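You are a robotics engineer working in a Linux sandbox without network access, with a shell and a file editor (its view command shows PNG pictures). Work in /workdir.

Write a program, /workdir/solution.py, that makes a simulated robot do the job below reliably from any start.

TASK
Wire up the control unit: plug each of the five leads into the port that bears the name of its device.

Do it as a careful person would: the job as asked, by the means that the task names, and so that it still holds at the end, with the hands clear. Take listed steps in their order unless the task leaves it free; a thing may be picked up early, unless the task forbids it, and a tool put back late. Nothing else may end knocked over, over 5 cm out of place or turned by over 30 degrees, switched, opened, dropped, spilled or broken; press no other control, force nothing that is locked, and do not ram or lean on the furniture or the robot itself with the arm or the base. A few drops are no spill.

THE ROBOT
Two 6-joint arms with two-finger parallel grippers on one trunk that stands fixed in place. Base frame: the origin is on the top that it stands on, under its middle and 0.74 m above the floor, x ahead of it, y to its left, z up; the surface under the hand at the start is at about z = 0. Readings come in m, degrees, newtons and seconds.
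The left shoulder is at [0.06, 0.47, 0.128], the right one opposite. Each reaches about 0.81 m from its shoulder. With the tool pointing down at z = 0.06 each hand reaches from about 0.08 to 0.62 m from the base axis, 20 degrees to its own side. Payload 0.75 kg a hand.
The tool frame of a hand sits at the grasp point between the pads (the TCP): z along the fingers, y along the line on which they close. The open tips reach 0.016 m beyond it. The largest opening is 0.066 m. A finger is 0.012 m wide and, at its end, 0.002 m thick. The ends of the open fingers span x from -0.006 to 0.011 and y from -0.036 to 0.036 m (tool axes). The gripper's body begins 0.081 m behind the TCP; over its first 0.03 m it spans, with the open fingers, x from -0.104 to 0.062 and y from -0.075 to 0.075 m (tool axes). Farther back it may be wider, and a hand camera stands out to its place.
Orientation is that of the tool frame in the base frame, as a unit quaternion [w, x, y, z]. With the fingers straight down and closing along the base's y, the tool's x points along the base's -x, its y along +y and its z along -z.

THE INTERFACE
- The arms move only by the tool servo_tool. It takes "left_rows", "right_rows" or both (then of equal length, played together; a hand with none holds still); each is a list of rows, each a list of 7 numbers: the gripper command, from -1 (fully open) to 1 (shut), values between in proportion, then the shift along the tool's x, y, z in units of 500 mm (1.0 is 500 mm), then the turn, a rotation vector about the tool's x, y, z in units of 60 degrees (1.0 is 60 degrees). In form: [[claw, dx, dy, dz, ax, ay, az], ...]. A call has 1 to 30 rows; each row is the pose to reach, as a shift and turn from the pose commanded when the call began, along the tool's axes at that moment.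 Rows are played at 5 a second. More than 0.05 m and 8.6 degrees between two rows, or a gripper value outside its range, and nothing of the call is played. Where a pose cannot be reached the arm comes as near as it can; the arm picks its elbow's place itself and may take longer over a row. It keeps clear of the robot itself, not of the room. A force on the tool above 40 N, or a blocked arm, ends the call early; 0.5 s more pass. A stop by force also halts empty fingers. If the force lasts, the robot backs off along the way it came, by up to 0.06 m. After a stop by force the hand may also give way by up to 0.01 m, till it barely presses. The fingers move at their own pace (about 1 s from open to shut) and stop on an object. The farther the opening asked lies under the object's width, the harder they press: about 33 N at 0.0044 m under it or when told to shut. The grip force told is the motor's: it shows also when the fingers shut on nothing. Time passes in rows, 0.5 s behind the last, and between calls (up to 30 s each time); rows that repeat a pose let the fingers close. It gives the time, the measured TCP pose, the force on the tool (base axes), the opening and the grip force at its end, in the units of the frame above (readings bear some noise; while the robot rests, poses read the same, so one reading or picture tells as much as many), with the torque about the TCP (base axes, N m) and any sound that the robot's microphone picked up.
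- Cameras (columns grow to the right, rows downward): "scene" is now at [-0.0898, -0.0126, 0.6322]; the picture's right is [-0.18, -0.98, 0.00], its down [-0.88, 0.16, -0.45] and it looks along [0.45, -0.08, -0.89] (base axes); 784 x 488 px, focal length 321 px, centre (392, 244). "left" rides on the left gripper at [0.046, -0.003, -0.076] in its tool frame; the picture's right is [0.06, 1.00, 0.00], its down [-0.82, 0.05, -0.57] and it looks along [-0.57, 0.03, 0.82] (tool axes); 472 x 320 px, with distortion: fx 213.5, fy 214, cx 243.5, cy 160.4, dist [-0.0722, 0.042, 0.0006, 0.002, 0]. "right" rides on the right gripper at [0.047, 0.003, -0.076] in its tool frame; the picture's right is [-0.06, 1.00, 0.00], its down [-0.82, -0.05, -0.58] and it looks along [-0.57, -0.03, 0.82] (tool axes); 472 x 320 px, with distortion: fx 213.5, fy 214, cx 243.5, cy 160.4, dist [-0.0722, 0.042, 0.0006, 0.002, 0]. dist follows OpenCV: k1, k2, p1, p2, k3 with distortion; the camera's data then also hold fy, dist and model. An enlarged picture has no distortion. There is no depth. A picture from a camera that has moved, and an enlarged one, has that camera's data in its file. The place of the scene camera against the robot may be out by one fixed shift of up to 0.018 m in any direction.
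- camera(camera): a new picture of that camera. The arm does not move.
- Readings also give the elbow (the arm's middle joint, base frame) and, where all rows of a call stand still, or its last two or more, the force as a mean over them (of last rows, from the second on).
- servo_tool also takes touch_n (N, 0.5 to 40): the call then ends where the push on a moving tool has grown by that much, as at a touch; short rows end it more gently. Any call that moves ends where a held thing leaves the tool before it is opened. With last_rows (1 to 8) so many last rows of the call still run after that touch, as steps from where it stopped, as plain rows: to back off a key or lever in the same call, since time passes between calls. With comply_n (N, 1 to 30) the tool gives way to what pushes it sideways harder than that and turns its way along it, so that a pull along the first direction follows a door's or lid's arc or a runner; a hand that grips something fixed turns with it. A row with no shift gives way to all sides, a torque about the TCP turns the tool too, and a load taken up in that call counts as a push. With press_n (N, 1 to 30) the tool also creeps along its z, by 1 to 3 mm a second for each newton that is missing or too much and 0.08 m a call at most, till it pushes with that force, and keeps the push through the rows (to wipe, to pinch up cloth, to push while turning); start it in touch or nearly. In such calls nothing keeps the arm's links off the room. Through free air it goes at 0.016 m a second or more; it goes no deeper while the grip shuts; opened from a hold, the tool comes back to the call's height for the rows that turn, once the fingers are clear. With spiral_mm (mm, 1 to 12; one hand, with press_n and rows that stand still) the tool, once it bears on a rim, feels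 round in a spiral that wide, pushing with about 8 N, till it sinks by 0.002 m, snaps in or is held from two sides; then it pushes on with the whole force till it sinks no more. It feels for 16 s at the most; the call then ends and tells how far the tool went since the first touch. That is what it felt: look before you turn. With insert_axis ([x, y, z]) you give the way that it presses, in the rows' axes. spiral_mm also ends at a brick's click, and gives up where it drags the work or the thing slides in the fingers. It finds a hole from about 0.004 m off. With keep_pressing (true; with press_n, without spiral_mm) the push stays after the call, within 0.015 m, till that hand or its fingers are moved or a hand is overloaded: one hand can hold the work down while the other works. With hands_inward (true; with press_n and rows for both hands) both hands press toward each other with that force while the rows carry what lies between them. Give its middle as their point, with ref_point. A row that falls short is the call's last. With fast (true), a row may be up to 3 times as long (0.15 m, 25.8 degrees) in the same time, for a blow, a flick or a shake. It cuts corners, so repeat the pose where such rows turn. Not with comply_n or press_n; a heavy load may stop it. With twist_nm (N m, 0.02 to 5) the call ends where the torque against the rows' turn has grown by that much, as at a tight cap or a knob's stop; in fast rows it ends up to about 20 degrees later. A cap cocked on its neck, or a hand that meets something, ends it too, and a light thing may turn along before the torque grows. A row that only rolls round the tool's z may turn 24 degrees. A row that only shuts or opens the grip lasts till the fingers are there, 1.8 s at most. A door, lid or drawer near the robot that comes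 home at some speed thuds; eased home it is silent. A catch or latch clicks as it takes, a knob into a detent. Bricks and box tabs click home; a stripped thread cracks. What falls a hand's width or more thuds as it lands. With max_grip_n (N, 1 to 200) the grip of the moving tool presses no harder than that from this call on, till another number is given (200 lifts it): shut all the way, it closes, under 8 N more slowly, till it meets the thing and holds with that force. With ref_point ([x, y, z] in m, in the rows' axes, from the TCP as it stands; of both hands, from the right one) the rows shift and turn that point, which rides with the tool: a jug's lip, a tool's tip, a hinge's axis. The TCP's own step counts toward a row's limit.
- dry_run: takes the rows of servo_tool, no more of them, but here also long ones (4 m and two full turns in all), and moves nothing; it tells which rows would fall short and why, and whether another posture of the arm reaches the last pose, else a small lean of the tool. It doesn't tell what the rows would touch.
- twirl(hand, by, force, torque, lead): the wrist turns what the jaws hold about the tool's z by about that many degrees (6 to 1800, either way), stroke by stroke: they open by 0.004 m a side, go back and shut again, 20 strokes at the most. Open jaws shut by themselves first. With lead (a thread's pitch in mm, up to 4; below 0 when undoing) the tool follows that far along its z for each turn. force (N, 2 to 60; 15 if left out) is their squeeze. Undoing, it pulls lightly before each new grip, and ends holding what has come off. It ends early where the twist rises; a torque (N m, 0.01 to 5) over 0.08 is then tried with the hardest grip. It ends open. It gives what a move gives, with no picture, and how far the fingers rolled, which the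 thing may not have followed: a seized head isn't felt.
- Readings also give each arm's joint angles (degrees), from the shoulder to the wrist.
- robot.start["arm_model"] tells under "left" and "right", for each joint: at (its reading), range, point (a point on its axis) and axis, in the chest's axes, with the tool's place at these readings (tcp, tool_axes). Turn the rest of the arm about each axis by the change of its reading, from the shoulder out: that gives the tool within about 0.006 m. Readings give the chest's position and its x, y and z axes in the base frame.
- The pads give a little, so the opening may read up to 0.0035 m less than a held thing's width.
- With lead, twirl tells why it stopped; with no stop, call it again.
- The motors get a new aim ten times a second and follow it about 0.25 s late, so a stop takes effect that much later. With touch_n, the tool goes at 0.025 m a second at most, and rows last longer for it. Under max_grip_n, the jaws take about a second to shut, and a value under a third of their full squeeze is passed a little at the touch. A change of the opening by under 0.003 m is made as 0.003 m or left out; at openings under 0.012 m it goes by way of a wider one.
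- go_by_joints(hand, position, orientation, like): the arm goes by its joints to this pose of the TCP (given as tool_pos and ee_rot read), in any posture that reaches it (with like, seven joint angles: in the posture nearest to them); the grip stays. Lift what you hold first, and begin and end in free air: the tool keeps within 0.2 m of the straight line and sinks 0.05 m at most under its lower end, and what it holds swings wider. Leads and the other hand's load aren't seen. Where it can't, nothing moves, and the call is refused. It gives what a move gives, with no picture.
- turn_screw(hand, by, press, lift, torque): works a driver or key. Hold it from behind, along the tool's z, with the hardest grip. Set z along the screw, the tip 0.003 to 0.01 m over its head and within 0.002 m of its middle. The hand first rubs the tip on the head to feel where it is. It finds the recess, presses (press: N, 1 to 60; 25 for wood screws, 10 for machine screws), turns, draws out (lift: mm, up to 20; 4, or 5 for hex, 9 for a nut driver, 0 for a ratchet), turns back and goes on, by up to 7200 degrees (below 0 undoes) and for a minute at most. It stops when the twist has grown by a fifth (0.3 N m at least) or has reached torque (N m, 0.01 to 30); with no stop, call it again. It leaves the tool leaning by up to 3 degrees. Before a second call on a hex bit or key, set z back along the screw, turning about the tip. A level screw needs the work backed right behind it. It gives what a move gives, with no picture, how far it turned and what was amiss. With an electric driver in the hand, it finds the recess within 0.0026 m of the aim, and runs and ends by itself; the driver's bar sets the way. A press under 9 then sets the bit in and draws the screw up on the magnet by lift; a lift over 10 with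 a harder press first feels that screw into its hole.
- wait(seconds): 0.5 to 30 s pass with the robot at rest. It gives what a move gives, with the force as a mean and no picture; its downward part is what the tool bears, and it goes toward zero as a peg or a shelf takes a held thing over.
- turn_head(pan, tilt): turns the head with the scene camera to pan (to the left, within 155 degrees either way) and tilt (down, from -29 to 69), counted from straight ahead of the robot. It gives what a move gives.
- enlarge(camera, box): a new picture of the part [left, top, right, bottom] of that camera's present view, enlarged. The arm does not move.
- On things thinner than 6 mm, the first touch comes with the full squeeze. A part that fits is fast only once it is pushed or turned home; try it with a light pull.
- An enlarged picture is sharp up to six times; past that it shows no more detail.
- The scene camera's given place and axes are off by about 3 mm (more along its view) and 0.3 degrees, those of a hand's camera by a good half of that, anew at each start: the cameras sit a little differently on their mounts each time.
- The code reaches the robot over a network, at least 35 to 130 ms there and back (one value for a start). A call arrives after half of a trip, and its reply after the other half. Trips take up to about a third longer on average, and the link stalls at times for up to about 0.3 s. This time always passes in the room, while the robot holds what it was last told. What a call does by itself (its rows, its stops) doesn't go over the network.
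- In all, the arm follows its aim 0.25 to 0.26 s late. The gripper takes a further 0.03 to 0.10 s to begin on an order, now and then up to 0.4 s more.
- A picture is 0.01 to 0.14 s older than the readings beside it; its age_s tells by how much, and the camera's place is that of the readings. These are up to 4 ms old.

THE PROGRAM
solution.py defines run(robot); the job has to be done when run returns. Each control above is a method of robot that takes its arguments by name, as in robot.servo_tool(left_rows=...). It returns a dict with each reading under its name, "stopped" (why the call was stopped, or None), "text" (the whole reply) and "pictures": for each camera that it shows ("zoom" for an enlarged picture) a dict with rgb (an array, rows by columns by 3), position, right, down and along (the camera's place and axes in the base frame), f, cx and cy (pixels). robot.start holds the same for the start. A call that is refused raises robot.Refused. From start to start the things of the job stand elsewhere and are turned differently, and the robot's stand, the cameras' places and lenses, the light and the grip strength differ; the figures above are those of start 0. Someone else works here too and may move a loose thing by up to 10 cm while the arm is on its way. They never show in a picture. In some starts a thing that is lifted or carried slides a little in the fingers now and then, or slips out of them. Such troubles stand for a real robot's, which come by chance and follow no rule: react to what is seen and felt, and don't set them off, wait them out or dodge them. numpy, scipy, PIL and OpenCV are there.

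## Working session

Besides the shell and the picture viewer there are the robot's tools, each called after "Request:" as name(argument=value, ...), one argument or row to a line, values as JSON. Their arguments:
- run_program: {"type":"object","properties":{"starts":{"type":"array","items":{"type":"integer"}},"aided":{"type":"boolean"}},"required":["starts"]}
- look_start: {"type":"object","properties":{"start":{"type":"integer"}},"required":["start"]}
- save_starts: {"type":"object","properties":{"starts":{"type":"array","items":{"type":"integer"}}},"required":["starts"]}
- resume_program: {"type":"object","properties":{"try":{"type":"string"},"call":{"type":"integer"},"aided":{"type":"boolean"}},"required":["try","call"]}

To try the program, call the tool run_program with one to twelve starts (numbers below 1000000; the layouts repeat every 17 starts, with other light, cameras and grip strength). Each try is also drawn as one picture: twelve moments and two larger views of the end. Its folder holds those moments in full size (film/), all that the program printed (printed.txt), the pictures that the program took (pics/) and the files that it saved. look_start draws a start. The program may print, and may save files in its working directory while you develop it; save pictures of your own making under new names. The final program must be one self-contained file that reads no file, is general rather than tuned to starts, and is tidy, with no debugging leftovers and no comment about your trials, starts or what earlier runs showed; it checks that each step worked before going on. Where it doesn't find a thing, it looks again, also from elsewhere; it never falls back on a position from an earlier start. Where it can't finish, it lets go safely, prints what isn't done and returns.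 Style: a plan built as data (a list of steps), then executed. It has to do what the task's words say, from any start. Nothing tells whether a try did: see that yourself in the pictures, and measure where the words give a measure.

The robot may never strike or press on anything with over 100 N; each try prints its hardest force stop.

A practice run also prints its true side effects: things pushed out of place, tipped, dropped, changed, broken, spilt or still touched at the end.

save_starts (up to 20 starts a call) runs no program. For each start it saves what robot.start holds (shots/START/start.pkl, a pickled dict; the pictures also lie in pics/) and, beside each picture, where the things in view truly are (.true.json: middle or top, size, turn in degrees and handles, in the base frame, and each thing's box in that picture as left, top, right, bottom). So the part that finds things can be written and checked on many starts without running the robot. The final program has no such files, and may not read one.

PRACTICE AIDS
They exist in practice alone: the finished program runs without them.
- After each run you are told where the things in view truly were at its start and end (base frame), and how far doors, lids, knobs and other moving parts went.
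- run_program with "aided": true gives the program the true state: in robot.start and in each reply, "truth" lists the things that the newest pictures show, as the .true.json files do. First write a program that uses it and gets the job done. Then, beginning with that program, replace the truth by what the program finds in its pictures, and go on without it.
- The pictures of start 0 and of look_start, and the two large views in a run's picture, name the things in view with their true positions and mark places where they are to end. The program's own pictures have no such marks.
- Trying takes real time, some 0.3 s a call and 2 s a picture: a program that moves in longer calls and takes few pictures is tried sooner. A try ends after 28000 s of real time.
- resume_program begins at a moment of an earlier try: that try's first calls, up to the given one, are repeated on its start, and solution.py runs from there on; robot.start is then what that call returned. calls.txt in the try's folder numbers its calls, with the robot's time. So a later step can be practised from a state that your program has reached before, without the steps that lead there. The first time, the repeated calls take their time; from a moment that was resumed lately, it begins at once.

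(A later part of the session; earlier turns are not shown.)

```bash
cd /workdir && ls && ls src runs && cat build.sh && wc -l src/* && cat src/a_geo.py src/b_panel.py
```

```text
build.sh
dev.py
dv.py
exp.py
lay.py
lib0.py
mont.py
pics
pics.py
runs
shots
snaps.py
solution.py
src
start0
t1.py
t10.py
t2.py
t3.py
t4.py
t5.py
t6.py
t7.py
t8.py
t9.py
top.npy
units.pkl
view
vis.py
runs:
002_start0
003_start0
004_start0
005_start0
006_start0
007_start17
007_start18
007_start19
007_start20
007_start21
007_start22
007_start23
007_start24
007_start25
007_start26
007_start27
007_start28
008_start0
009_start0
010_start0
010_start19
010_start23
010_start33
011_start0
011_start19
011_start20
011_start21
011_start22
011_start23
011_start24
011_start33

src:
a_geo.py
b_panel.py
c_plug.py
e_arm.py
f_job.py
z_dbg.py
#!/bin/bash
cd /workdir
if [ "$1" = final ]; then cat src/[a-y]_*.py | grep -v '#dbg$' > solution.py; else cat src/[a-z]_*.py > solution.py; fi
python3 -c "import ast;ast.parse(open('/workdir/solution.py').read())" && wc -l solution.py
  204 src/a_geo.py
   90 src/b_panel.py
  139 src/c_plug.py
  149 src/e_arm.py
  247 src/f_job.py
   26 src/z_dbg.py
  855 total
"""Plug each of the five leads into the port of the control unit that bears its device's name."""

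from collections import namedtuple
from functools import cached_property

import cv2
import numpy as np
from scipy import ndimage
from scipy.optimize import linear_sum_assignment
from scipy.spatial.transform import Rotation

MM = 1e-3
DEG = np.pi / 180
AHEAD, LEFT, UP = np.eye(3)
inv, norm = np.linalg.inv, np.linalg.norm


class Trouble(Exception):
    """A step did not have the result it was meant to have."""


# ---------------------------------------------------------------- geometry

def unit(vectors):
    return vectors / np.maximum(norm(vectors, axis=-1, keepdims=True), 1e-12)


def dot(a, b):
    return np.sum(a * b, -1, keepdims=True)


def turn(vector):
    return Rotation.from_rotvec(vector).as_matrix()


def turn_of(matrix):
    return Rotation.from_matrix(matrix).as_rotvec()


def frame(axes=np.eye(3), origin=(0, 0, 0)):
    pose = np.eye(4)
    pose[:3, :3], pose[:3, 3] = axes, origin
    return pose


def shift(offset):
    return frame(origin=offset)


def level_frame(origin, heading):
    return frame(turn(heading * UP), origin)


def heading_of(direction):
    return np.arctan2(direction[1], direction[0])


def apply(pose, points):
    return np.asarray(points) @ pose[:3, :3].T + pose[:3, 3]


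def nudge(step, pivot):
    """The motion made of the shift step[:3] and the turn step[3:] about the pivot."""
    axes = turn(step[3:])
    return frame(axes, pivot - axes @ pivot + step[:3])


def gap(start, goal):
    """The shift and turn that take one pose to another."""
    return np.r_[goal[:3, 3] - start[:3, 3], turn_of(goal[:3, :3] @ start[:3, :3].T)]


# ---------------------------------------------------------------- pictures

class View:
    """An undistorted picture with its camera."""

    def __init__(self, picture):
        self.rgb = np.asarray(picture["rgb"], np.float32)
        self.colour = np.log(self.rgb + 12)
        self.grey = np.log(self.rgb.mean(2) + 12)
        u, _, vt = np.linalg.svd(np.column_stack([picture[k] for k in ("right", "down", "along")]))
        self.pose = frame(u @ vt, picture["position"])
        self.f = float(picture["f"])
        self.centre = np.array([picture["cx"], picture["cy"]]) - 0.5
        self.size = np.array(self.grey.shape[::-1])

    def pixels(self, points):
        """Where points given in the camera's frame appear."""
        return self.centre + self.f * points[..., :2] / np.maximum(points[..., 2:], MM)

    def inside(self, pixels, margin=2):
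        return np.all((pixels >= margin) & (pixels <= self.size - 1 - margin), axis=-1)

    def scale(self, points):
        """Pixels to the millimetre at these points."""
        return MM * self.f / np.median(abs(points[..., 2]))

    def flattened(self, image, plane, xs, ys):
        """The image as seen square-on to a plane in the camera's frame, and which of it is in view."""
        points = apply(plane, np.stack(np.broadcast_arrays(xs[None, :], ys[:, None], 0.0), -1))
        pixels = self.pixels(points)
        blur = max(0.3, 0.4 * abs(xs[1] - xs[0]) / MM * self.scale(points))
        return sample(cv2.GaussianBlur(image, (0, 0), blur), pixels), self.inside(pixels, 0)


def sample(image, pixels):
    """Bilinear samples of an image at an array of pixels of any shape."""
    flat = np.clip(pixels, -1e4, 1e4).astype(np.float32).reshape(-1, 2)
    count = len(flat)
    flat = np.pad(flat, ((0, -count % 1024), (0, 0))).reshape(-1, 1024, 2)
    values = cv2.remap(image, flat, None, cv2.INTER_LINEAR, borderMode=cv2.BORDER_REPLICATE)
    return values.reshape((-1,) + image.shape[2:])[:count].reshape(pixels.shape[:-1] + image.shape[2:])


def hue_stressed(colours):
    """Colours in a space where a change of hue counts for more than one of brightness."""
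    grey = colours.mean(-1, keepdims=True)
    return grey / np.sqrt(3) + (colours - grey)


def climb(score, seeds, sigma, spreads=(0.4, 0.25, 0.15, 0.1, 0.05), tries=50):
    """Improve each seed by random steps that shrink; gives the results and their scores, best first."""
    rng = np.random.default_rng(0)
    for spread in spreads:
        trials = seeds[:, None] + rng.normal(size=(len(seeds), tries, len(sigma))) * sigma * spread
        trials[:, 0] = seeds
        scores = score(trials.reshape(-1, len(sigma))).reshape(len(seeds), tries)
        seeds = trials[np.arange(len(seeds)), scores.argmax(1)]
    order = np.argsort(-scores.max(1))
    return seeds[order], scores.max(1)[order]


def best_guesses(score, sigma, count, keep):
    guesses = np.random.default_rng(0).normal(size=(count, len(sigma))) * sigma
    guesses[0] = 0
    return guesses[np.argsort(-score(guesses))[:keep]]


def edge_slopes(image, pixels, normals, reach):
    """The slope of the image across each edge, at half-pixel steps within the reach."""
    offsets = np.arange(-reach - 1, reach + 1.01, 0.5)
    tangents = normals[:, ::-1] * [1, -1]
    line = pixels[:, None] + offsets[:, None] * normals[:, None]
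    values = sum(sample(image, line + t * tangents[:, None]) for t in (-1, 0, 1)) / 3
    return offsets[2:-2], (values[:, 4:] + values[:, 3:-1] - values[:, 1:-3] - values[:, :-4]) / 2


def edge_peaks(offsets, strength):
    """The offset and strength of the clearest edge in each row, nearer ones being preferred."""
    rows = np.arange(len(strength))
    best = np.argmax(strength * np.exp(-0.5 * (offsets / offsets[-1]) ** 2), 1)
    inner = np.clip(best, 1, len(offsets) - 2)
    a, b, c = (strength[rows, inner + k] for k in (-1, 0, 1))
    between = np.clip(0.5 * (a - c) / np.minimum(a - 2 * b + c, -1e-6), -1, 1)
    return offsets[inner] + 0.5 * between, np.where(best == inner, b, 0)


def edge_normals(view, points, tangents):
    pixels = view.pixels(points)
    return pixels, unit(view.pixels(points + 1e-4 * tangents) - pixels)[..., ::-1] * [1, -1]


def robust_step(jacobian, residual, weight, scale, prior_step, prior_sigma):
    """A least-squares step that ignores outliers and leans on a prior."""
    step = np.zeros(jacobian.shape[1])
    for widen in (4, 2, 1.4, 1, 1):
        error = (residual - jacobian @ step) / (scale * widen)
        w = weight / (1 + error ** 2) ** 2 / scale ** 2
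        hessian = jacobian.T @ (w[:, None] * jacobian) + np.diag(prior_sigma ** -2.0)
        step = np.linalg.solve(hessian, jacobian.T @ (w * residual) + prior_step / prior_sigma ** 2)
    return step


def fit_edges(views, outline, strength, sigma, reaches, state=None):
    """Fit a model's edges to pictures from one camera.

    outline(state) gives edge points and tangents in the camera's frame; strength(view, pixels, normals,
    reach, shown) gives offsets and how edge-like each is, from 0 to 1; reaches are in mm.
    Gives the state and, for each point, whether it is in view and whether an edge lies on it."""
    state = np.zeros(len(sigma)) if state is None else np.array(state)
    for reach_mm in reaches:
        points, tangents = outline(state)
        moved = np.array([outline(state + 1e-5 * e)[0] for e in np.eye(len(sigma))])
        parts, seen, found = [], np.zeros(len(points), bool), np.zeros(len(points), bool)
        for view in views:
            pixels, normals = edge_normals(view, points, tangents)
            shown = view.inside(pixels, 3)
            if not shown.any():
                continue
            pixels, normals, per_mm = pixels[shown], normals[shown], view.scale(points[shown])
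            reach = max(2.0, np.ceil(reach_mm * per_mm))
            offset, level = edge_peaks(*strength(view, pixels, normals, reach, shown))
            jacobian = np.sum((view.pixels(moved[:, shown]) - pixels) * normals, -1).T / 1e-5
            weight = np.clip((level - 0.1) / 0.25, 0, 1)
            parts.append((jacobian, offset, weight, np.full(len(offset), max(0.5, reach / 4))))
            seen |= shown
            found[shown] |= (weight > 0.3) & (abs(offset) < max(1.0, 0.3 * per_mm))
        if not parts:
            break
        state += robust_step(*(np.concatenate(p) for p in zip(*parts)), -state, sigma)
    return state, seen, found


# ---------------------------------------------------------------- the control unit
# Its frame lies on the middle port, with x toward the names and y along the row of ports.

PORTS, PITCH, RING_RADIUS, UNIT_TOP = 5, 56 * MM, 13.05 * MM, 50 * MM
ARROW = np.array([[19.9, 0, 0], [28.1, -5.3, 0], [28.1, 5.3, 0]]) * MM


def port_centre(port):
    return (port - PORTS // 2) * PITCH * LEFT


def spokes(count):
    angle = np.linspace(0, 2 * np.pi, count, endpoint=False)
    return np.column_stack([np.cos(angle), np.sin(angle), 0 * angle])


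def at_every_port(points):
    return np.vstack([points + port_centre(port) for port in range(PORTS)])


def panel_edges():
    """Points and tangents on the outlines of the rings and arrows, dark lying on the same side of each."""
    points, tangents = [RING_RADIUS * spokes(48)], [np.cross(spokes(48), UP)]
    for a, b in zip(ARROW, np.roll(ARROW, -1, 0)):
        points.append(a + np.outer([0.3, 0.5, 0.7], b - a))
        tangents.append(np.tile(unit(a - b), (3, 1)))
    return at_every_port(np.vstack(points)), np.tile(np.vstack(tangents), (PORTS, 1))


PANEL_POINTS, PANEL_TANGENTS = panel_edges()
PANEL_DARK = at_every_port(np.vstack([9.5 * MM * spokes(10), ARROW.mean(0), ARROW.mean(0)]))
PANEL_LIGHT = at_every_port(np.vstack([17 * MM * spokes(10), ARROW.mean(0) + np.outer([-9, 9], MM * LEFT)]))


def fit_panel(views, panel, pivot, sigma):
    """Refine the unit's pose in the camera's frame; also gives how much of each port's outline was found."""
    def outline(state):
        pose = nudge(state, pivot) @ panel
        return apply(pose, PANEL_POINTS), PANEL_TANGENTS @ pose[:3, :3].T

    def dark_to_light(view, pixels, normals, reach, shown):
        offsets, slope = edge_slopes(view.grey, pixels, normals, reach)
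        return offsets, 1.5 * slope

    state, _, found = fit_edges(views, outline, dark_to_light, sigma, (3, 2, 1, 0.5, 0.5))
    return nudge(state, pivot) @ panel, found.reshape(PORTS, -1).mean(1)


def search_panel(views, panel, pivot, sigma):
    """Like fit_panel, for a pose that is known only roughly."""
    view = views[0]
    pairs = apply(panel, np.stack([PANEL_DARK, PANEL_LIGHT])) - pivot
    image = cv2.GaussianBlur(view.grey, (0, 0), 1.0)

    def score(steps):
        moved = np.einsum("nij,abj->nabi", turn(steps[:, 3:]), pairs) + (pivot + steps[:, :3])[:, None, None]
        pixels = view.pixels(moved)
        values = sample(image, pixels)
        contrast = np.clip(values[:, 1] - values[:, 0], -0.4, 0.4) * view.inside(pixels).all(1)
        return contrast.sum(1) - 0.15 * np.sum((steps / sigma) ** 2, 1)

    steps, _ = climb(score, best_guesses(score, sigma, 6000, 40), sigma)
    fits = [fit_panel(views, nudge(step, pivot) @ panel, pivot, sigma) for step in steps[:4]]
    return max(fits, key=lambda fit: fit[1].sum())


def spot_unit(view):
    """The unit's rough pose in the base frame, as the best row of five dark rings in a wide picture."""
    step = 2 * MM
    xs, ys = np.arange(0.2, 0.8, step), np.arange(-0.45, 0.45, step)
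    grey, _ = view.flattened(view.grey, inv(view.pose) @ shift(UNIT_TOP * UP), xs, ys)
    radius = np.hypot(*np.mgrid[-10:11, -10:11]) * step

    def ring_mean(image, inner, outer):
        ring = ((radius > inner * MM) & (radius < outer * MM)).astype(np.float32)
        return cv2.filter2D(image, -1, ring / ring.sum())

    around = ring_mean(grey, 15, 19)
    unevenness = np.sqrt(np.maximum(ring_mean(grey ** 2, 15, 19) - around ** 2, 0))
    ringness = around - ring_mean(grey, 6, 11.5) - unevenness
    rows = []
    for heading in np.arange(-60, 61, 1.5) * DEG:
        offsets = at_every_port(np.zeros(3)) @ turn(heading * UP).T / step
        total = sum(ndimage.shift(ringness, -offset[1::-1], order=0, cval=-1) for offset in offsets)
        row, column = np.unravel_index(total.argmax(), total.shape)
        rows.append((total.max(), xs[column], ys[row], heading))
    _, x, y, heading = max(rows)
    return level_frame([x, y, UNIT_TOP], heading)
```

```bash
cd /workdir && cat src/c_plug.py src/e_arm.py
```

```text
# ---------------------------------------------------------------- the plugs
# A plug is placed by its tip and its axis, which points from the lead to the tip.

BODY_RADIUS, BARREL_LENGTH, TIP_TO_MIDDLE, TIP_TO_BOOT = 9.3 * MM, 12 * MM, 28 * MM, 51 * MM
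# Its outline, as (mm from the tip, radius in mm): stretches of the side with their numbers of points, and rims.
PLUG_SIDES = [((2.2, 4.4), (10.0, 4.4), 8), ((14.5, 9.3), (39.0, 9.3), 14),
              ((41.0, 8.95), (45.0, 7.35), 3), ((47.5, 4.7), (55.0, 3.65), 5)]
PLUG_RIMS = [(0.0, 3.0, 3.0), (13.0, 9.4, 9.4), (46.0, 7.0, 4.9), (56.0, 3.5, 2.3)]
PLUG_PARTS = np.repeat(np.arange(12), [n for *_, n in PLUG_SIDES for _ in "lr"] + [7] * len(PLUG_RIMS))


def plug_axes(tip, axis):
    """The directions from a plug's axis toward the camera and to the side, in the camera's frame."""
    facing = unit(axis * dot(tip, axis) - tip)
    return facing, np.cross(axis, facing)


def plug_outline(tip, axis):
    """Points and tangents on the outline of one or many plugs, in the camera's frame."""
    tip, axis = tip[..., None, :], axis[..., None, :]
    facing, side = plug_axes(tip, axis)
    points, tangents = [], []
    for near, far, count in PLUG_SIDES:
        back, radius = np.linspace(near, far, count).T[..., None] * MM
        lean = np.minimum(-radius / dot(tip, facing), 1)
        for sign in (-1, 1):
            radial = facing * lean + sign * side * np.sqrt(1 - lean ** 2)
            points.append(tip - back * axis + radius * radial)
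            tangents.append(unit((near[0] - far[0]) * axis + (far[1] - near[1]) * radial))
    angle = np.linspace(-0.5, 0.5, 7)[:, None]
    radial = np.cos(angle) * facing + np.sin(angle) * side
    for back, from_front, from_behind in np.array(PLUG_RIMS) * MM:
        points.append(tip - back * axis + np.where(dot(tip, axis) > back, from_behind, from_front) * radial)
        tangents.append(np.cross(axis, radial))
    return np.concatenate(points, -2), np.concatenate(tangents, -2)


def plug_face(tip, axis, backs, across, radius):
    """A grid of points on the side of a plug that faces the camera; lengths in mm."""
    tip, axis = tip[..., None, :], axis[..., None, :]
    facing, side = plug_axes(tip, axis)
    back, aside = (MM * grid.reshape(-1, 1) for grid in np.meshgrid(backs, across))
    return tip - back * axis + aside * side + np.sqrt(np.maximum((radius * MM) ** 2 - aside ** 2, 0)) * facing


def moved_plug(tip, axis, steps):
    """A plug moved by steps: along its axis, sideways, toward the camera, swing and tilt."""
    facing, side = plug_axes(tip, axis)
    along, aside, nearer, swing, tilt = np.moveaxis(steps, -1, 0)[..., None]
    new_axis = unit(axis + swing * side + tilt * facing)
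    return tip + (along - TIP_TO_MIDDLE) * axis + aside * side + nearer * facing + TIP_TO_MIDDLE * new_axis, new_axis


def fit_plug(views, tip, axis, sigma, state=None, reaches=(2, 1.2, 0.7, 0.4, 0.4)):
    """Refine a plug's place in the camera's frame; also gives the share of its outline that was found."""
    def any_contrast(view, pixels, normals, reach, shown):
        offsets, slope = edge_slopes(view.colour, pixels, normals, reach)
        strength = norm(hue_stressed(slope), axis=-1)
        strength /= strength + 0.3
        for part in np.unique(PLUG_PARTS[shown]):
            rows = PLUG_PARTS[shown] == part
            strength[rows] = (strength[rows] + strength[rows].mean(0)) / 2
        return offsets, strength

    state, _, found = fit_edges(views, lambda s: plug_outline(*moved_plug(tip, axis, s)), any_contrast,
                                sigma, reaches, state)
    return (*moved_plug(tip, axis, state), found.mean())


def plug_scorer(view, per_mm):
    """A function that tells how much a picture looks like plugs placed in the given ways."""
    blur = max(0.7, 0.6 * per_mm)
    colour = hue_stressed(cv2.GaussianBlur(view.colour, (0, 0), blur))
    down, right = (2.5 * blur * slope for slope in np.gradient(colour, axis=(0, 1)))
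    tensor = np.stack([(right * right).sum(2), 2 * (right * down).sum(2), (down * down).sum(2)], -1)

    def score(tips, axes):
        pixels, normals = edge_normals(view, *plug_outline(tips, axes))
        slopes = sample(tensor, pixels)
        across = dot(slopes, np.stack([normals[..., 0] ** 2, normals.prod(-1), normals[..., 1] ** 2], -1))[..., 0]
        along = slopes[..., 0] + slopes[..., 2] - across
        edge = np.maximum(np.sqrt(abs(across)) - np.sqrt(abs(along)), 0) * view.inside(pixels)
        body = sample(colour, view.pixels(plug_face(tips, axes, np.linspace(17, 37, 5), [-5, 0, 5], 9.3)))
        boot = sample(colour, view.pixels(plug_face(tips, axes, [49, 53], [-1.5, 1.5], 4.2)))
        darker = np.sqrt(3) * (body.mean((-1, -2)) - boot.mean(-1).max(-1))
        patchy = norm(body.reshape(-1, 3, 5, 3).std(2), axis=-1).mean(-1)
        return (edge / (edge + 0.15)).mean(-1) + 0.3 * np.minimum(darker, 0.5) - 0.5 * np.minimum(patchy, 0.3)

    return score


def plug_tint(view, tip, axis):
    """The colour of a lying plug's body against that of the surface around it."""
    def colour(backs, across):
        return np.median(sample(view.colour, view.pixels(plug_face(tip, axis, backs, across, 9.3))), 0)

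    aside = np.arange(14, 40, 3)
    return colour(np.arange(17, 38, 2), np.arange(-6, 7, 2)) - colour(np.arange(-10, 70, 5), np.r_[aside, -aside])


Sighting = namedtuple("Sighting", "pose tint quality")


def spot_plugs(view, plane, half_size):
    """The plugs that lie on a part of a level plane, found by their black boots; poses are in the base frame."""
    plane = inv(view.pose) @ plane @ shift(BODY_RADIUS * UP)
    xs, ys = (np.arange(-half, half, MM) for half in half_size)
    grey, shown = view.flattened(view.grey, plane, xs, ys)
    dark = cv2.GaussianBlur(grey, (0, 0), 2)
    dark = (cv2.morphologyEx(dark, cv2.MORPH_CLOSE, np.ones((23, 23))) - dark) * shown
    rows, columns = np.nonzero((dark == ndimage.maximum_filter(dark, 7)) & (dark > 0.25))
    if not len(rows):
        return []
    darkest = np.argsort(-dark[rows, columns])[:150]
    scorer = plug_scorer(view, view.scale(plane[:3, 3]))

    def placed(states):
        axes = np.column_stack([np.cos(states[:, 2]), np.sin(states[:, 2]), 0 * states[:, 2]])
        return apply(plane, states * [1, 1, 0] + TIP_TO_BOOT * axes), axes @ plane[:3, :3].T

    def score(states):
        return scorer(*placed(states))

    states = np.array([(xs[c], ys[r], heading) for r, c in zip(rows[darkest], columns[darkest])
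                       for heading in np.arange(0, 360, 6) * DEG])
    states = states[np.argsort(-score(states))[:120]]
    states, scores = climb(score, states, np.array([6 * MM, 6 * MM, 10 * DEG]), (0.4, 0.25, 0.15, 0.1), 25)
    sightings, taken = [], []
    for tip, axis, level in zip(*placed(states), scores):
        middle = tip - TIP_TO_MIDDLE * axis
        if level < 0.42 or any(norm(middle - other) < 15 * MM for other in taken):
            continue
        taken.append(middle)
        tip, axis, share = fit_plug([view], tip, axis, np.array([3 * MM, 3 * MM, 0.5 * MM, 0.1, 0.02]))
        pose = level_frame(apply(view.pose, tip - TIP_TO_MIDDLE * axis), heading_of(view.pose[:3, :3] @ axis))
        sightings.append(Sighting(pose, plug_tint(view, tip, axis), (level + share) / 2))
    return sightings


# ---------------------------------------------------------------- the robot

class Link:
    """Calls the robot and keeps its latest readings and whether a plug was heard to snap in."""

    def __init__(self, robot):
        self.robot, self.readings, self.snapped = robot, dict(robot.start), False

    def call(self, control, **arguments):
        try:
            reply = getattr(self.robot, control)(**arguments)
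        except self.robot.Refused as refusal:
            raise Trouble(f"{control} was refused: {refusal}") from refusal
        self.readings.update(reply)
        self.snapped |= "snap" in reply["text"]
        return reply

    def enlarge(self, camera, points):
        """A picture of the part of a camera's view that holds the points, which are in the camera's frame."""
        lens = View(self.robot.start["pictures"][camera])
        pixels = lens.pixels(np.asarray(points))
        low, high = pixels.min(0), pixels.max(0)
        size = lens.size * np.clip(np.max((high - low) / lens.size), 1 / 6, 0.9)
        corner = np.clip((low + high - size) / 2, 0, lens.size - size)
        box = [int(edge) for edge in np.r_[corner, corner + size]]
        return View(self.call("enlarge", camera=camera, box=box)["pictures"]["zoom"])


def tool_pose(point, heading, tilt=0.0, roll=0.0):
    """A pose of the hand whose fingers lean from straight down toward the heading."""
    return frame(turn(heading * UP) @ turn((np.pi - tilt) * LEFT) @ turn(roll * UP), point)


class Arm:
    """One arm: its kinematics, the joint angles that it was last aimed at, and its moves."""

    JOINTS = [0, 1, 3, 4, 5, 6]
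    STIFFNESS = np.array([250, 260, 260, 62, 145, 9.5])
    WIDEST = 66 * MM

    def __init__(self, link, side):
        self.link, self.side = link, side
        start = link.robot.start
        model = start["arm_model"][side]
        chest = frame(np.transpose(start["chest axes"]), start["chest position"])
        self.zero = np.array(model["at"])[self.JOINTS] * DEG
        self.limits = np.array(model["range"])[self.JOINTS].T * DEG
        self.pivots = apply(chest, model["point"])[self.JOINTS]
        self.axes = unit(np.array(model["axis"])[self.JOINTS] @ chest[:3, :3].T)
        self.tool = chest @ frame(Rotation.from_matrix(np.transpose(model["tool_axes"])).as_matrix(), model["tcp"])
        self.mount = inv(self.pose) @ View(start["pictures"][side]).pose
        self.aim, self.claw = self.joints, -1.0

    def reading(self, name):
        return np.array(self.link.readings[f"{self.side}_{name}"])

    @property
    def pose(self):
        return frame(Rotation.from_quat(np.roll(self.reading("ee_rot"), -1)).as_matrix(), self.reading("tool_pos"))

    @property
    def joints(self):
        return self.solve(self.pose, self.reading("joint angles")[self.JOINTS] * DEG, margin=-5 * DEG)

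    def forward(self, joints):
        """The hand's pose at these joint angles, and its Jacobian."""
        pose, pivots, axes = np.eye(4), [], []
        for pivot, axis, axes_turned in zip(self.pivots, self.axes, turn(self.axes * (joints - self.zero)[:, None])):
            pivots.append(apply(pose, pivot))
            axes.append(pose[:3, :3] @ axis)
            pose = pose @ frame(axes_turned, pivot - axes_turned @ pivot)
        pose = pose @ self.tool
        return pose, np.vstack([np.cross(axes, pose[:3, 3] - pivots).T, np.transpose(axes)])

    def solve(self, goal, joints, margin=3 * DEG):
        """The joint angles near the given ones that put the hand at the goal."""
        weight = np.repeat([1, 0.2], 3)
        for _ in range(60):
            pose, jacobian = self.forward(joints)
            error, jacobian = weight * gap(pose, goal), weight[:, None] * jacobian
            if norm(error) < 2e-5:
                return joints
            step = np.linalg.solve(jacobian.T @ jacobian + 1e-5 * np.eye(6), jacobian.T @ error)
            joints = np.clip(joints + step * min(1, 0.4 / abs(step).max()),
                             self.limits[0] + margin, self.limits[1] - margin)
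        raise Trouble(f"a pose is out of the {self.side} arm's reach")

    def swing(self, *postures, pace=1.0):
        """Move through these joint angles, each joint at an even rate."""
        path = [self.aim]
        for goal in postures:
            start = path[-1]
            poses = [self.forward(joints)[0] for joints in np.linspace(start, goal, 9)]
            steps = np.array([gap(a, b) for a, b in zip(poses, poses[1:])])
            rows = 8 * max(norm(steps[:, :3], axis=1).max() / 0.04, norm(steps[:, 3:], axis=1).max() / (7.5 * DEG))
            path += list(np.linspace(start, goal, int(rows / pace) + 2)[1:])
        for first in range(1, len(path), 30):
            self.play(path[first:first + 30])

    def slide(self, *goals, pace=1.0):
        """Move the hand through these poses along straight lines."""
        path = [self.aim]
        for goal in goals:
            start = self.forward(path[-1])[0]
            step = gap(start, goal)
            count = int(max(norm(step[:3]) / 0.038, norm(step[3:]) / (7 * DEG)) / pace) + 1
            for part in np.arange(1, count + 1) / count:
                path.append(self.solve(nudge(part * step, start[:3, 3]) @ start, path[-1]))
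        self.swing(*path[1:])

    def correct(self, goal, pace=0.5):
        """Shift the aim by as much as the hand, which sags and trails, is away from the goal."""
        joints = self.joints
        self.slide(self.forward(self.aim + self.solve(goal, joints) - joints)[0], pace=pace)

    def play(self, path):
        start = inv(self.forward(self.aim)[0])
        moves = [start @ self.forward(joints)[0] for joints in path]
        rows = [np.r_[self.claw, move[:3, 3] / 0.5, turn_of(move[:3, :3]) / (60 * DEG)].tolist() for move in moves]
        reply = self.link.call("servo_tool", **{f"{self.side}_rows": rows})
        self.aim = self.joints if reply["stopped"] else path[-1]
        if reply["stopped"]:
            raise Trouble(f"the {self.side} arm was stopped: {reply['stopped']}")

    def settle(self):
        """Tell the robot the aim outright, so that moves counted from it do not drift."""
        pose = self.forward(self.aim)[0]
        self.link.call("go_by_joints", hand=self.side, position=pose[:3, 3].tolist(),
                       orientation=np.roll(Rotation.from_matrix(pose[:3, :3]).as_quat(), 1).tolist(),
                       like=np.insert(self.aim / DEG, 2, 0).tolist())

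    def set_opening(self, width):
        """The fingers go to this width with the next move."""
        self.claw = float(np.clip(1 - 2 * width / self.WIDEST, -1, 1))

    def grip(self, width):
        self.set_opening(width)
        self.play([self.aim])

    def deflection(self, joints, force, point):
        """By how much the aim has to lead the joints for the hand to push with a force at a point."""
        pose, jacobian = self.forward(joints)
        return jacobian.T @ np.r_[force, np.cross(point - pose[:3, 3], force)] / self.STIFFNESS

    def look_at(self, points):
        """A picture from the hand's camera that holds the points, which are in the hand's frame."""
        return self.link.enlarge(self.side, apply(inv(self.mount), points))
```

```bash
cd /workdir && cat src/f_job.py src/z_dbg.py dv.py snaps.py lay.py
```

```text
# ---------------------------------------------------------------- the job

def corners(pose, *half_size):
    half = np.pad(half_size, (0, 3 - len(half_size)))
    return apply(pose, half * (np.indices((2, 2, 2)).reshape(3, -1).T * 2 - 1))


# A lying plug is taken from behind with the camera straight above it, and is held like this in the hand.
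GRASP_TILT = 38 * DEG
GRASP = tool_pose([-4 * MM, 0, 5.8 * MM], 0, GRASP_TILT, np.pi)
HELD = inv(GRASP)
NARROW = 38 * MM
GRASPING, PLUGGING = np.array([70, 28, 100, -50, 50, -75]) * DEG, np.array([55, 28, 85, -56, 47, 95]) * DEG
UPRIGHT = np.array([55, 15, 75, 0, 90, 0]) * DEG
PANEL_SIGMA = np.repeat([8 * MM, 3 * DEG], 3)


class Lead:
    def __init__(self, tint, port):
        self.tint, self.port = tint, port
        self.plug = self.arm = None


class Job:
    def __init__(self, robot):
        self.link = Link(robot)
        self.arms = [Arm(self.link, side) for side in ("left", "right")]
        self.scene = View(robot.start["pictures"]["scene"]).pose
        self.scene_error = np.zeros(3)

    def park(self, arm):
        goal = arm.solve(tool_pose([0.26, np.copysign(0.42, arm.pivots[0, 1]), 0.25], 0), UPRIGHT)
        arm.swing(goal)
        arm.settle()

    def overview(self, points):
        view = self.link.enlarge("scene", apply(inv(shift(-self.scene_error) @ self.scene), points))
        view.pose = shift(-self.scene_error) @ view.pose
        return view

    def find_unit(self):
        rough = spot_unit(View(self.link.call("camera", camera="scene")["pictures"]["scene"]))
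        view = self.overview(corners(rough @ shift(0.015 * AHEAD), 0.06, 0.17))
        seen = inv(view.pose) @ rough
        seen, shares = fit_panel([view], seen, seen[:3, 3], np.repeat([10 * MM, 1 * DEG], 3))
        seen = view.pose @ seen
        self.scene_error = (seen[2, 3] - UNIT_TOP) * UP
        self.unit = level_frame(seen[:3, 3] - self.scene_error, heading_of(seen[:3, 0]))
        log('unit', self.unit[:3, 3] * 1000, heading_of(self.unit[:3, 0]) / DEG, shares)  #dbg

    def look_down(self, arm, point):
        """Hold the hand's camera straight above a point."""
        heading = heading_of(point - arm.pivots[0])
        pose = tool_pose(np.zeros(3), heading / 2, GRASP_TILT, np.pi)
        pose[:3, 3] = point + 0.26 * UP - pose[:3, :3] @ arm.mount[:3, 3]
        arm.swing(arm.solve(pose, GRASPING))

    def calibrate(self):
        arm = self.arms[int(self.unit[1, 3] < 0)]
        self.look_down(arm, apply(self.unit, [-0.03, 0, 0]))
        view = arm.look_at(corners(inv(arm.pose) @ self.unit, 0.07, 0.17))
        seen = inv(view.pose) @ self.unit
        seen, shares = search_panel([view], seen, seen[:3, 3], np.repeat([15 * MM, 3 * DEG], 3))
        hand = self.unit @ inv(seen) @ inv(arm.mount)
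        error = (hand[:3, 3] - arm.pose[:3, 3]) * [1, 1, 0]
        log('calib', gap(arm.pose, hand) / [MM, MM, MM, DEG, DEG, DEG], shares)  #dbg
        self.scene_error += error
        self.unit = shift(-error) @ self.unit
        self.park(arm)

    def find_plug(self, lead):
        area = self.unit @ shift([-0.17, 0, -UNIT_TOP])
        view = self.overview(corners(area, 0.15, 0.27))
        sightings = [s for s in spot_plugs(view, area, (0.17, 0.3)) if s.quality > 0.6]
        if not sightings:
            raise Trouble("no plug is in sight")
        best = min(sightings, key=lambda s: norm(s.tint - lead.tint))
        log('plug', best.pose[:3, 3] * 1000, heading_of(best.pose[:3, 0]) / DEG, best.tint, best.quality)  #dbg
        lead.plug = best.pose

    def port_pose(self, lead, heading, height):
        """The pose of a plug that points down at its port with its tip at a height above it."""
        middle = apply(self.unit, port_centre(lead.port)) + (height + TIP_TO_MIDDLE) * UP
        return frame(turn(heading * UP) @ turn(np.pi / 2 * LEFT) @ turn(np.pi * AHEAD), middle)

    def choose_arm(self, lead):
        square = heading_of(self.unit[:3, 0])
        options = []
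        for arm in self.arms:
            try:
                cost = strain(arm.solve(shift(0.06 * UP) @ lead.plug @ GRASP, GRASPING))
            except Trouble:
                continue
            for slant in np.arange(-25, 26, 5) * DEG:
                try:
                    joints = arm.solve(self.port_pose(lead, square + slant, 0.03) @ GRASP, PLUGGING)
                except Trouble:
                    continue
                options.append((cost + strain(joints) + (slant / (15 * DEG)) ** 2, arm, square + slant))
        if not options:
            raise Trouble("neither arm can take the plug to its port")
        cost, lead.arm, lead.heading = min(options, key=lambda option: option[0])
        log('arm', lead.arm.side, cost, (lead.heading - square) / DEG)  #dbg

    def pick(self, lead):
        arm = lead.arm
        arm.set_opening(NARROW)
        above = arm.solve(shift(0.14 * UP) @ lead.plug @ GRASP, GRASPING)
        arm.swing(above, arm.solve(shift(0.06 * UP) @ lead.plug @ GRASP, above))
        view = arm.look_at(corners(inv(arm.pose) @ lead.plug, 0.07, 0.09))
        sightings = [s for s in spot_plugs(view, lead.plug @ shift(-BODY_RADIUS * UP), (0.12, 0.12)) if s.quality > 0.5]
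        log('near', [((s.pose[:3, 3] - lead.plug[:3, 3]) * 1000, s.tint, s.quality) for s in sightings])  #dbg
        if not sightings:
            raise Trouble("the plug is no longer there")
        plug = min(sightings, key=lambda s: norm(s.tint - lead.tint)).pose
        for height in (0.022, 0.010, -0.002):
            seen = inv(view.pose) @ plug
            tip, axis, share = fit_plug([view], apply(seen, TIP_TO_MIDDLE * AHEAD), seen[:3, 0], np.array([3 * MM, 3 * MM, 5 * MM, 0.05, 0.05]))
            plug = level_frame(apply(view.pose, tip - TIP_TO_MIDDLE * axis), heading_of(view.pose[:3, :3] @ axis))
            log(' down', gap(plug @ GRASP, arm.pose) / [MM, MM, MM, DEG, DEG, DEG], share, 'z', plug[2, 3] * 1000)  #dbg
            arm.correct(shift(height * UP) @ plug @ GRASP)
            view = arm.look_at(corners(inv(arm.pose) @ plug, 0.036, 0.02))
        log(' at', gap(plug @ GRASP, arm.pose) / [MM, MM, MM, DEG, DEG, DEG], arm.reading('ft_force'))  #dbg
        arm.grip(0)
        log(' shut', arm.reading('grip_width') * 1000, arm.reading('finger_force'))  #dbg
        arm.slide(shift(0.1 * UP) @ arm.forward(arm.aim)[0])

    def carry(self, lead):
        arm = lead.arm
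        point = apply(self.unit, port_centre(lead.port) - 0.14 * AHEAD) * [1, 1, 0] + 0.15 * UP
        outward = (point - arm.pivots[0]) * [1, 1, 0]
        point -= max(0, norm(outward) - 0.54) * unit(outward)
        lean = nudge(np.r_[0, 0, 0, 12 * DEG * np.cross(unit(outward), UP)], point)
        before = arm.solve(lean @ tool_pose(point, heading_of(lead.plug[:3, 0]), 0, np.pi), UPRIGHT + [0, 0, 0, 0, 0, -2])
        after = arm.solve(lean @ tool_pose(point, lead.heading), UPRIGHT + [0, 0, 0, 0, 0, 1])
        high = arm.solve(shift(-0.02 * self.unit[:3, 0]) @ self.port_pose(lead, lead.heading, 0.075) @ GRASP, PLUGGING)
        arm.swing(before, after, high)
        arm.slide(self.port_pose(lead, lead.heading, 0.025) @ GRASP, pace=0.5)
        held = inv(arm.mount) @ HELD
        self.tip, self.axis = apply(held, TIP_TO_MIDDLE * AHEAD), held[:3, 0]
        self.unit_as_read = None
        self.snapshot(lead)  #dbg

    def measure(self, lead, full):
        arm = lead.arm
        tip = apply(arm.mount, self.tip)
        views = [arm.look_at(corners(HELD, 0.06, 0.1))]
        if full:
            views.append(arm.look_at(corners(HELD @ shift(0.026 * AHEAD), 0.019, 0.02)))
        camera = views[0].pose
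        pivot = apply(inv(arm.mount), np.zeros(3))
        if self.unit_as_read is None:
            seen, shares = search_panel(views, inv(camera) @ self.unit, pivot, PANEL_SIGMA)
            scorer = plug_scorer(views[0], views[0].scale(self.tip))
            sigma = np.array([5 * MM, 2 * MM, 4 * MM, 0.03, 0.1])
            score = lambda steps: scorer(*moved_plug(self.tip, self.axis, steps)) - 0.005 * np.sum((steps / sigma) ** 2, 1)
            steps, scores = climb(score, best_guesses(score, sigma, 1500, 10), sigma)
            self.tip, self.axis = moved_plug(self.tip, self.axis, steps[0])
            log(' search', steps[0] / [MM, MM, MM, DEG, DEG], scores[0], 'hand err', gap(arm.pose, self.unit @ inv(seen) @ inv(arm.mount)) / [MM, MM, MM, DEG, DEG, DEG])  #dbg
        else:
            seen, shares = fit_panel(views, inv(camera) @ self.unit_as_read, pivot, PANEL_SIGMA)
        self.unit_as_read = camera @ seen
        sigma = np.array([5 * MM, 5 * MM, 3 * MM, 0.1, 0.1]) if full else np.array([3 * MM, 1 * MM, 0.03 * MM, 0.01, 0.001])
        self.tip, self.axis, share = fit_plug(views, self.tip, self.axis, sigma)
        offset = apply(inv(seen), self.tip) - port_centre(lead.port)
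        axis = seen[:3, :3].T @ self.axis
        record(lead, views, seen, self.tip, self.axis, self.link)  #dbg
        log('  tip', offset * 1000, 'dir', axis[:2] / DEG, 'cam', self.tip * 1000, self.axis[[0, 2]] / DEG, share, 'ring', shares[lead.port], 'F', arm.reading('ft_force'), 'snap' * self.link.snapped)  #dbg
        return offset, axis

    def steered(self, arm, change, axis=-UP):
        """The hand's pose once the plug's tip has moved by change and its axis is upright (in the unit's frame)."""
        step = np.r_[self.unit[:3, :3] @ change, self.unit[:3, :3] @ np.cross(axis, -UP)]
        return nudge(step, apply(arm.pose @ arm.mount, self.tip)) @ arm.pose

    def align(self, lead):
        arm = lead.arm
        offset, axis = self.measure(lead, True)
        for height in (15, 9, 5, 2.5, 2.5, 2.5, 2.5):
            goal = min(height * MM, offset[2]) if height < 15 else height * MM
            arm.correct(self.steered(arm, goal * UP - offset, axis if height > 4 else -UP))
            offset, axis = self.measure(lead, height > 8)
            if offset[2] < 4 * MM and norm(offset[:2]) < 0.9 * MM:
                break
        self.offset = offset

    def push(self, lead):
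        arm, offset = lead.arm, self.offset
        self.link.snapped = False
        arm.correct(self.steered(arm, -offset))
        offset, axis = self.measure(lead, False)
        slack, force = arm.aim - arm.joints, 4
        for _ in range(20):
            joints = arm.solve(self.steered(arm, -offset * [1, 1, 0]), arm.joints)
            tip = apply(arm.pose @ arm.mount, self.tip)
            arm.swing(joints + slack + arm.deflection(joints, -force * UP, tip))
            depth = -offset[2]
            log('  F', force)  #dbg
            offset, axis = self.measure(lead, False)
            if -offset[2] - depth < 1.2 * MM:
                if self.link.snapped and -offset[2] > 11 * MM or force > 24 or (force > 6 and offset[2] > -1 * MM):
                    break
                force += 3
        arm.swing(arm.joints + slack)
        self.measure(lead, True)

    def release(self, lead):
        arm = lead.arm
        arm.grip(NARROW)
        arm.look_at(corners(HELD, 0.036, 0.02))  #dbg
        pose = arm.forward(arm.aim)[0]
        for back, up in ((0.03, 0.01), (0.06, 0.05), (0.08, 0.10), (0.09, 0.16)):
            arm.slide(shift(up * UP - back * turn(lead.heading * UP)[:, 0]) @ pose, pace=0.6)
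            log(' back', arm.reading('ft_force'))  #dbg
            if back == 0.06: self.snapshot(lead)  #dbg
        self.park(arm)

    def snapshot(self, lead):  #dbg
        self.overview(corners(self.unit @ shift([-0.1, 0, 0]), 0.17, 0.3))  #dbg


def strain(joints):
    """How near a posture is to a stretched elbow or a straight wrist."""
    return (max(0, 65 * DEG - joints[2]) / (15 * DEG)) ** 2 + (max(0, 40 * DEG - joints[4]) / (8 * DEG)) ** 2


def run(robot):
    job = Job(robot)
    for arm in job.arms:
        job.park(arm)
    job.find_unit()
    job.calibrate()
    T = dict(blue=([-0.95, -0.46, 0.2], 3), yellow=([0.06, -0.02, -0.68], 0), orange=([0.19, -0.22, -0.6], 2), white=([0.13, 0.19, 0.26], 1), grey=([-0.21, -0.11, 0.03], 4))
    for name in ORDER:
        lead = Lead(np.array(T[name][0]), T[name][1]); lead.name = name
        log('=====', name, job.link.readings['time'])
        try:
            for step in (job.find_plug, job.choose_arm, job.pick, job.carry, job.align, job.push, job.release):
                step(lead)
        except Trouble as trouble:
            log('TROUBLE', name, trouble)
            if lead.arm:
                lead.arm.grip(NARROW)
                lead.arm.slide(shift(0.1 * UP) @ lead.arm.pose)
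                job.park(lead.arm)
    job.snapshot(None)
    finish(job)

import pickle
np.set_printoptions(precision=2, suppress=True, linewidth=250)
LOG, REC = [], []
def _fmt(a):
    if isinstance(a, np.ndarray) and a.ndim == 0: a = float(a)
    if isinstance(a, (float, np.floating)): return '%.2f' % a
    if isinstance(a, np.ndarray): return '[' + ' '.join(('%.1f' if abs(a).max() > 1.5 else '%.2f') % x for x in a.ravel()) + ']'
    if isinstance(a, (list, tuple)): return '(' + ' '.join(_fmt(x) for x in a) + ')'
    return str(a)
def log(*a):
    with open('log.txt', 'a') as f: f.write(' '.join(_fmt(x) for x in a) + '\n')
NCALL = [0]
_call = Link.call
def _counted(self, control, **kw):
    NCALL[0] += 1
    r = _call(self, control, **kw)
    extra = [l for l in r['text'].split('\n') if l.startswith('heard')]
    if extra or r['stopped']: log('   !', NCALL[0], control, extra, r['stopped'])
    return r
Link.call = _counted
def record(lead, views, seen, tip, axis, link):
    REC.append(dict(name=getattr(lead, 'name', lead.port), port=lead.port, call=NCALL[0], n=len(views), seen=seen, tip=tip, axis=axis, snapped=link.snapped, side=lead.arm.side, mount=lead.arm.mount, pose=lead.arm.pose, aim=lead.arm.aim, joints=lead.arm.joints))
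def finish(job):
    pickle.dump(REC, open('rec.pkl', 'wb'))
ORDER = ['white', 'yellow', 'orange', 'blue', 'grey']
from dev import loadpic,glob,pickle,json
from mont import mont
import time,sys,os
exec(''.join(open(f).read() for f in sorted(glob.glob('/workdir/src/[a-e]_*.py'))))
np.set_printoptions(precision=2,suppress=True,linewidth=220)
def picfiles(d):
    """call number -> picture file"""
    calls=[l.split() for l in open(d+'/calls.txt')]
    n=[int(c[0]) for c in calls if c[3] in('enlarge','camera')]
    f=sorted([x for x in glob.glob(d+'/pics/*.png') if not os.path.basename(x).startswith('000_')],key=lambda f:int(os.path.basename(f).split('_')[0]))
    assert len(n)==len(f),(len(n),len(f))
    return dict(zip(n,f))
def recs(d):
    R=pickle.load(open(d+'/rec.pkl','rb')); F=picfiles(d)
    for r in R: r['files']=[F[r['call']-r['n']+1+i] for i in range(r['n'])]
    return R
def views(r): return [View(loadpic(f)) for f in r['files']]
def draw(view,panel=None,plug=None,k=2,gamma=0.7):
    im=cv2.resize((255*(view.rgb/255.)**gamma).astype(np.uint8),None,fx=k,fy=k,interpolation=cv2.INTER_CUBIC)
    for P,c in ((None if panel is None else apply(panel,PANEL_POINTS),(0,255,0)),(None if plug is None else plug_outline(*plug)[0],(255,0,255))):
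        if P is None: continue
        for p in view.pixels(P):
            if np.abs(p).max()<5000: cv2.circle(im,tuple(((p+.5)*k*16-8).astype(int)),16,c,-1,cv2.LINE_AA,4)
    return np.ascontiguousarray(im[:,:,::-1])
import glob,cv2,sys
from mont import mont
d=sys.argv[1]; a=[]
for f in sorted(glob.glob(d+'/pics/*zoom.png'),key=lambda f:int(f.split('/')[-1].split('_')[0])):
    im=cv2.imread(f)
    if im.shape[1]>500: cv2.putText(im,f.split('/')[-1],(5,20),0,0.7,(0,255,0),2); a.append(im)
mont(a[1:],4,'/workdir/view/a.png',0.62)
import json,pickle,glob,numpy as np
def layout(n):
    T={}
    for f in glob.glob(f'/workdir/shots/{n}/pics/*.true.json'):
        j=json.load(open(f)); j=j if isinstance(j,list) else j.get('things',j)
        for t in j: T[t['name']]=t
    return T
def unit_pose(T):
    s=np.array(T['spare stop button']['centre']); p=np.array(T['spare pedal']['centre'])
    a=np.arctan2(-(p-s)[0],(p-s)[1])+np.radians(0.41); ev=np.array([np.cos(a),np.sin(a),0]); eu=np.array([-np.sin(a),np.cos(a),0])
    o=(s+p)/2-0.0199*eu-0.01914*ev; o[2]=0.05
    return o,a
```

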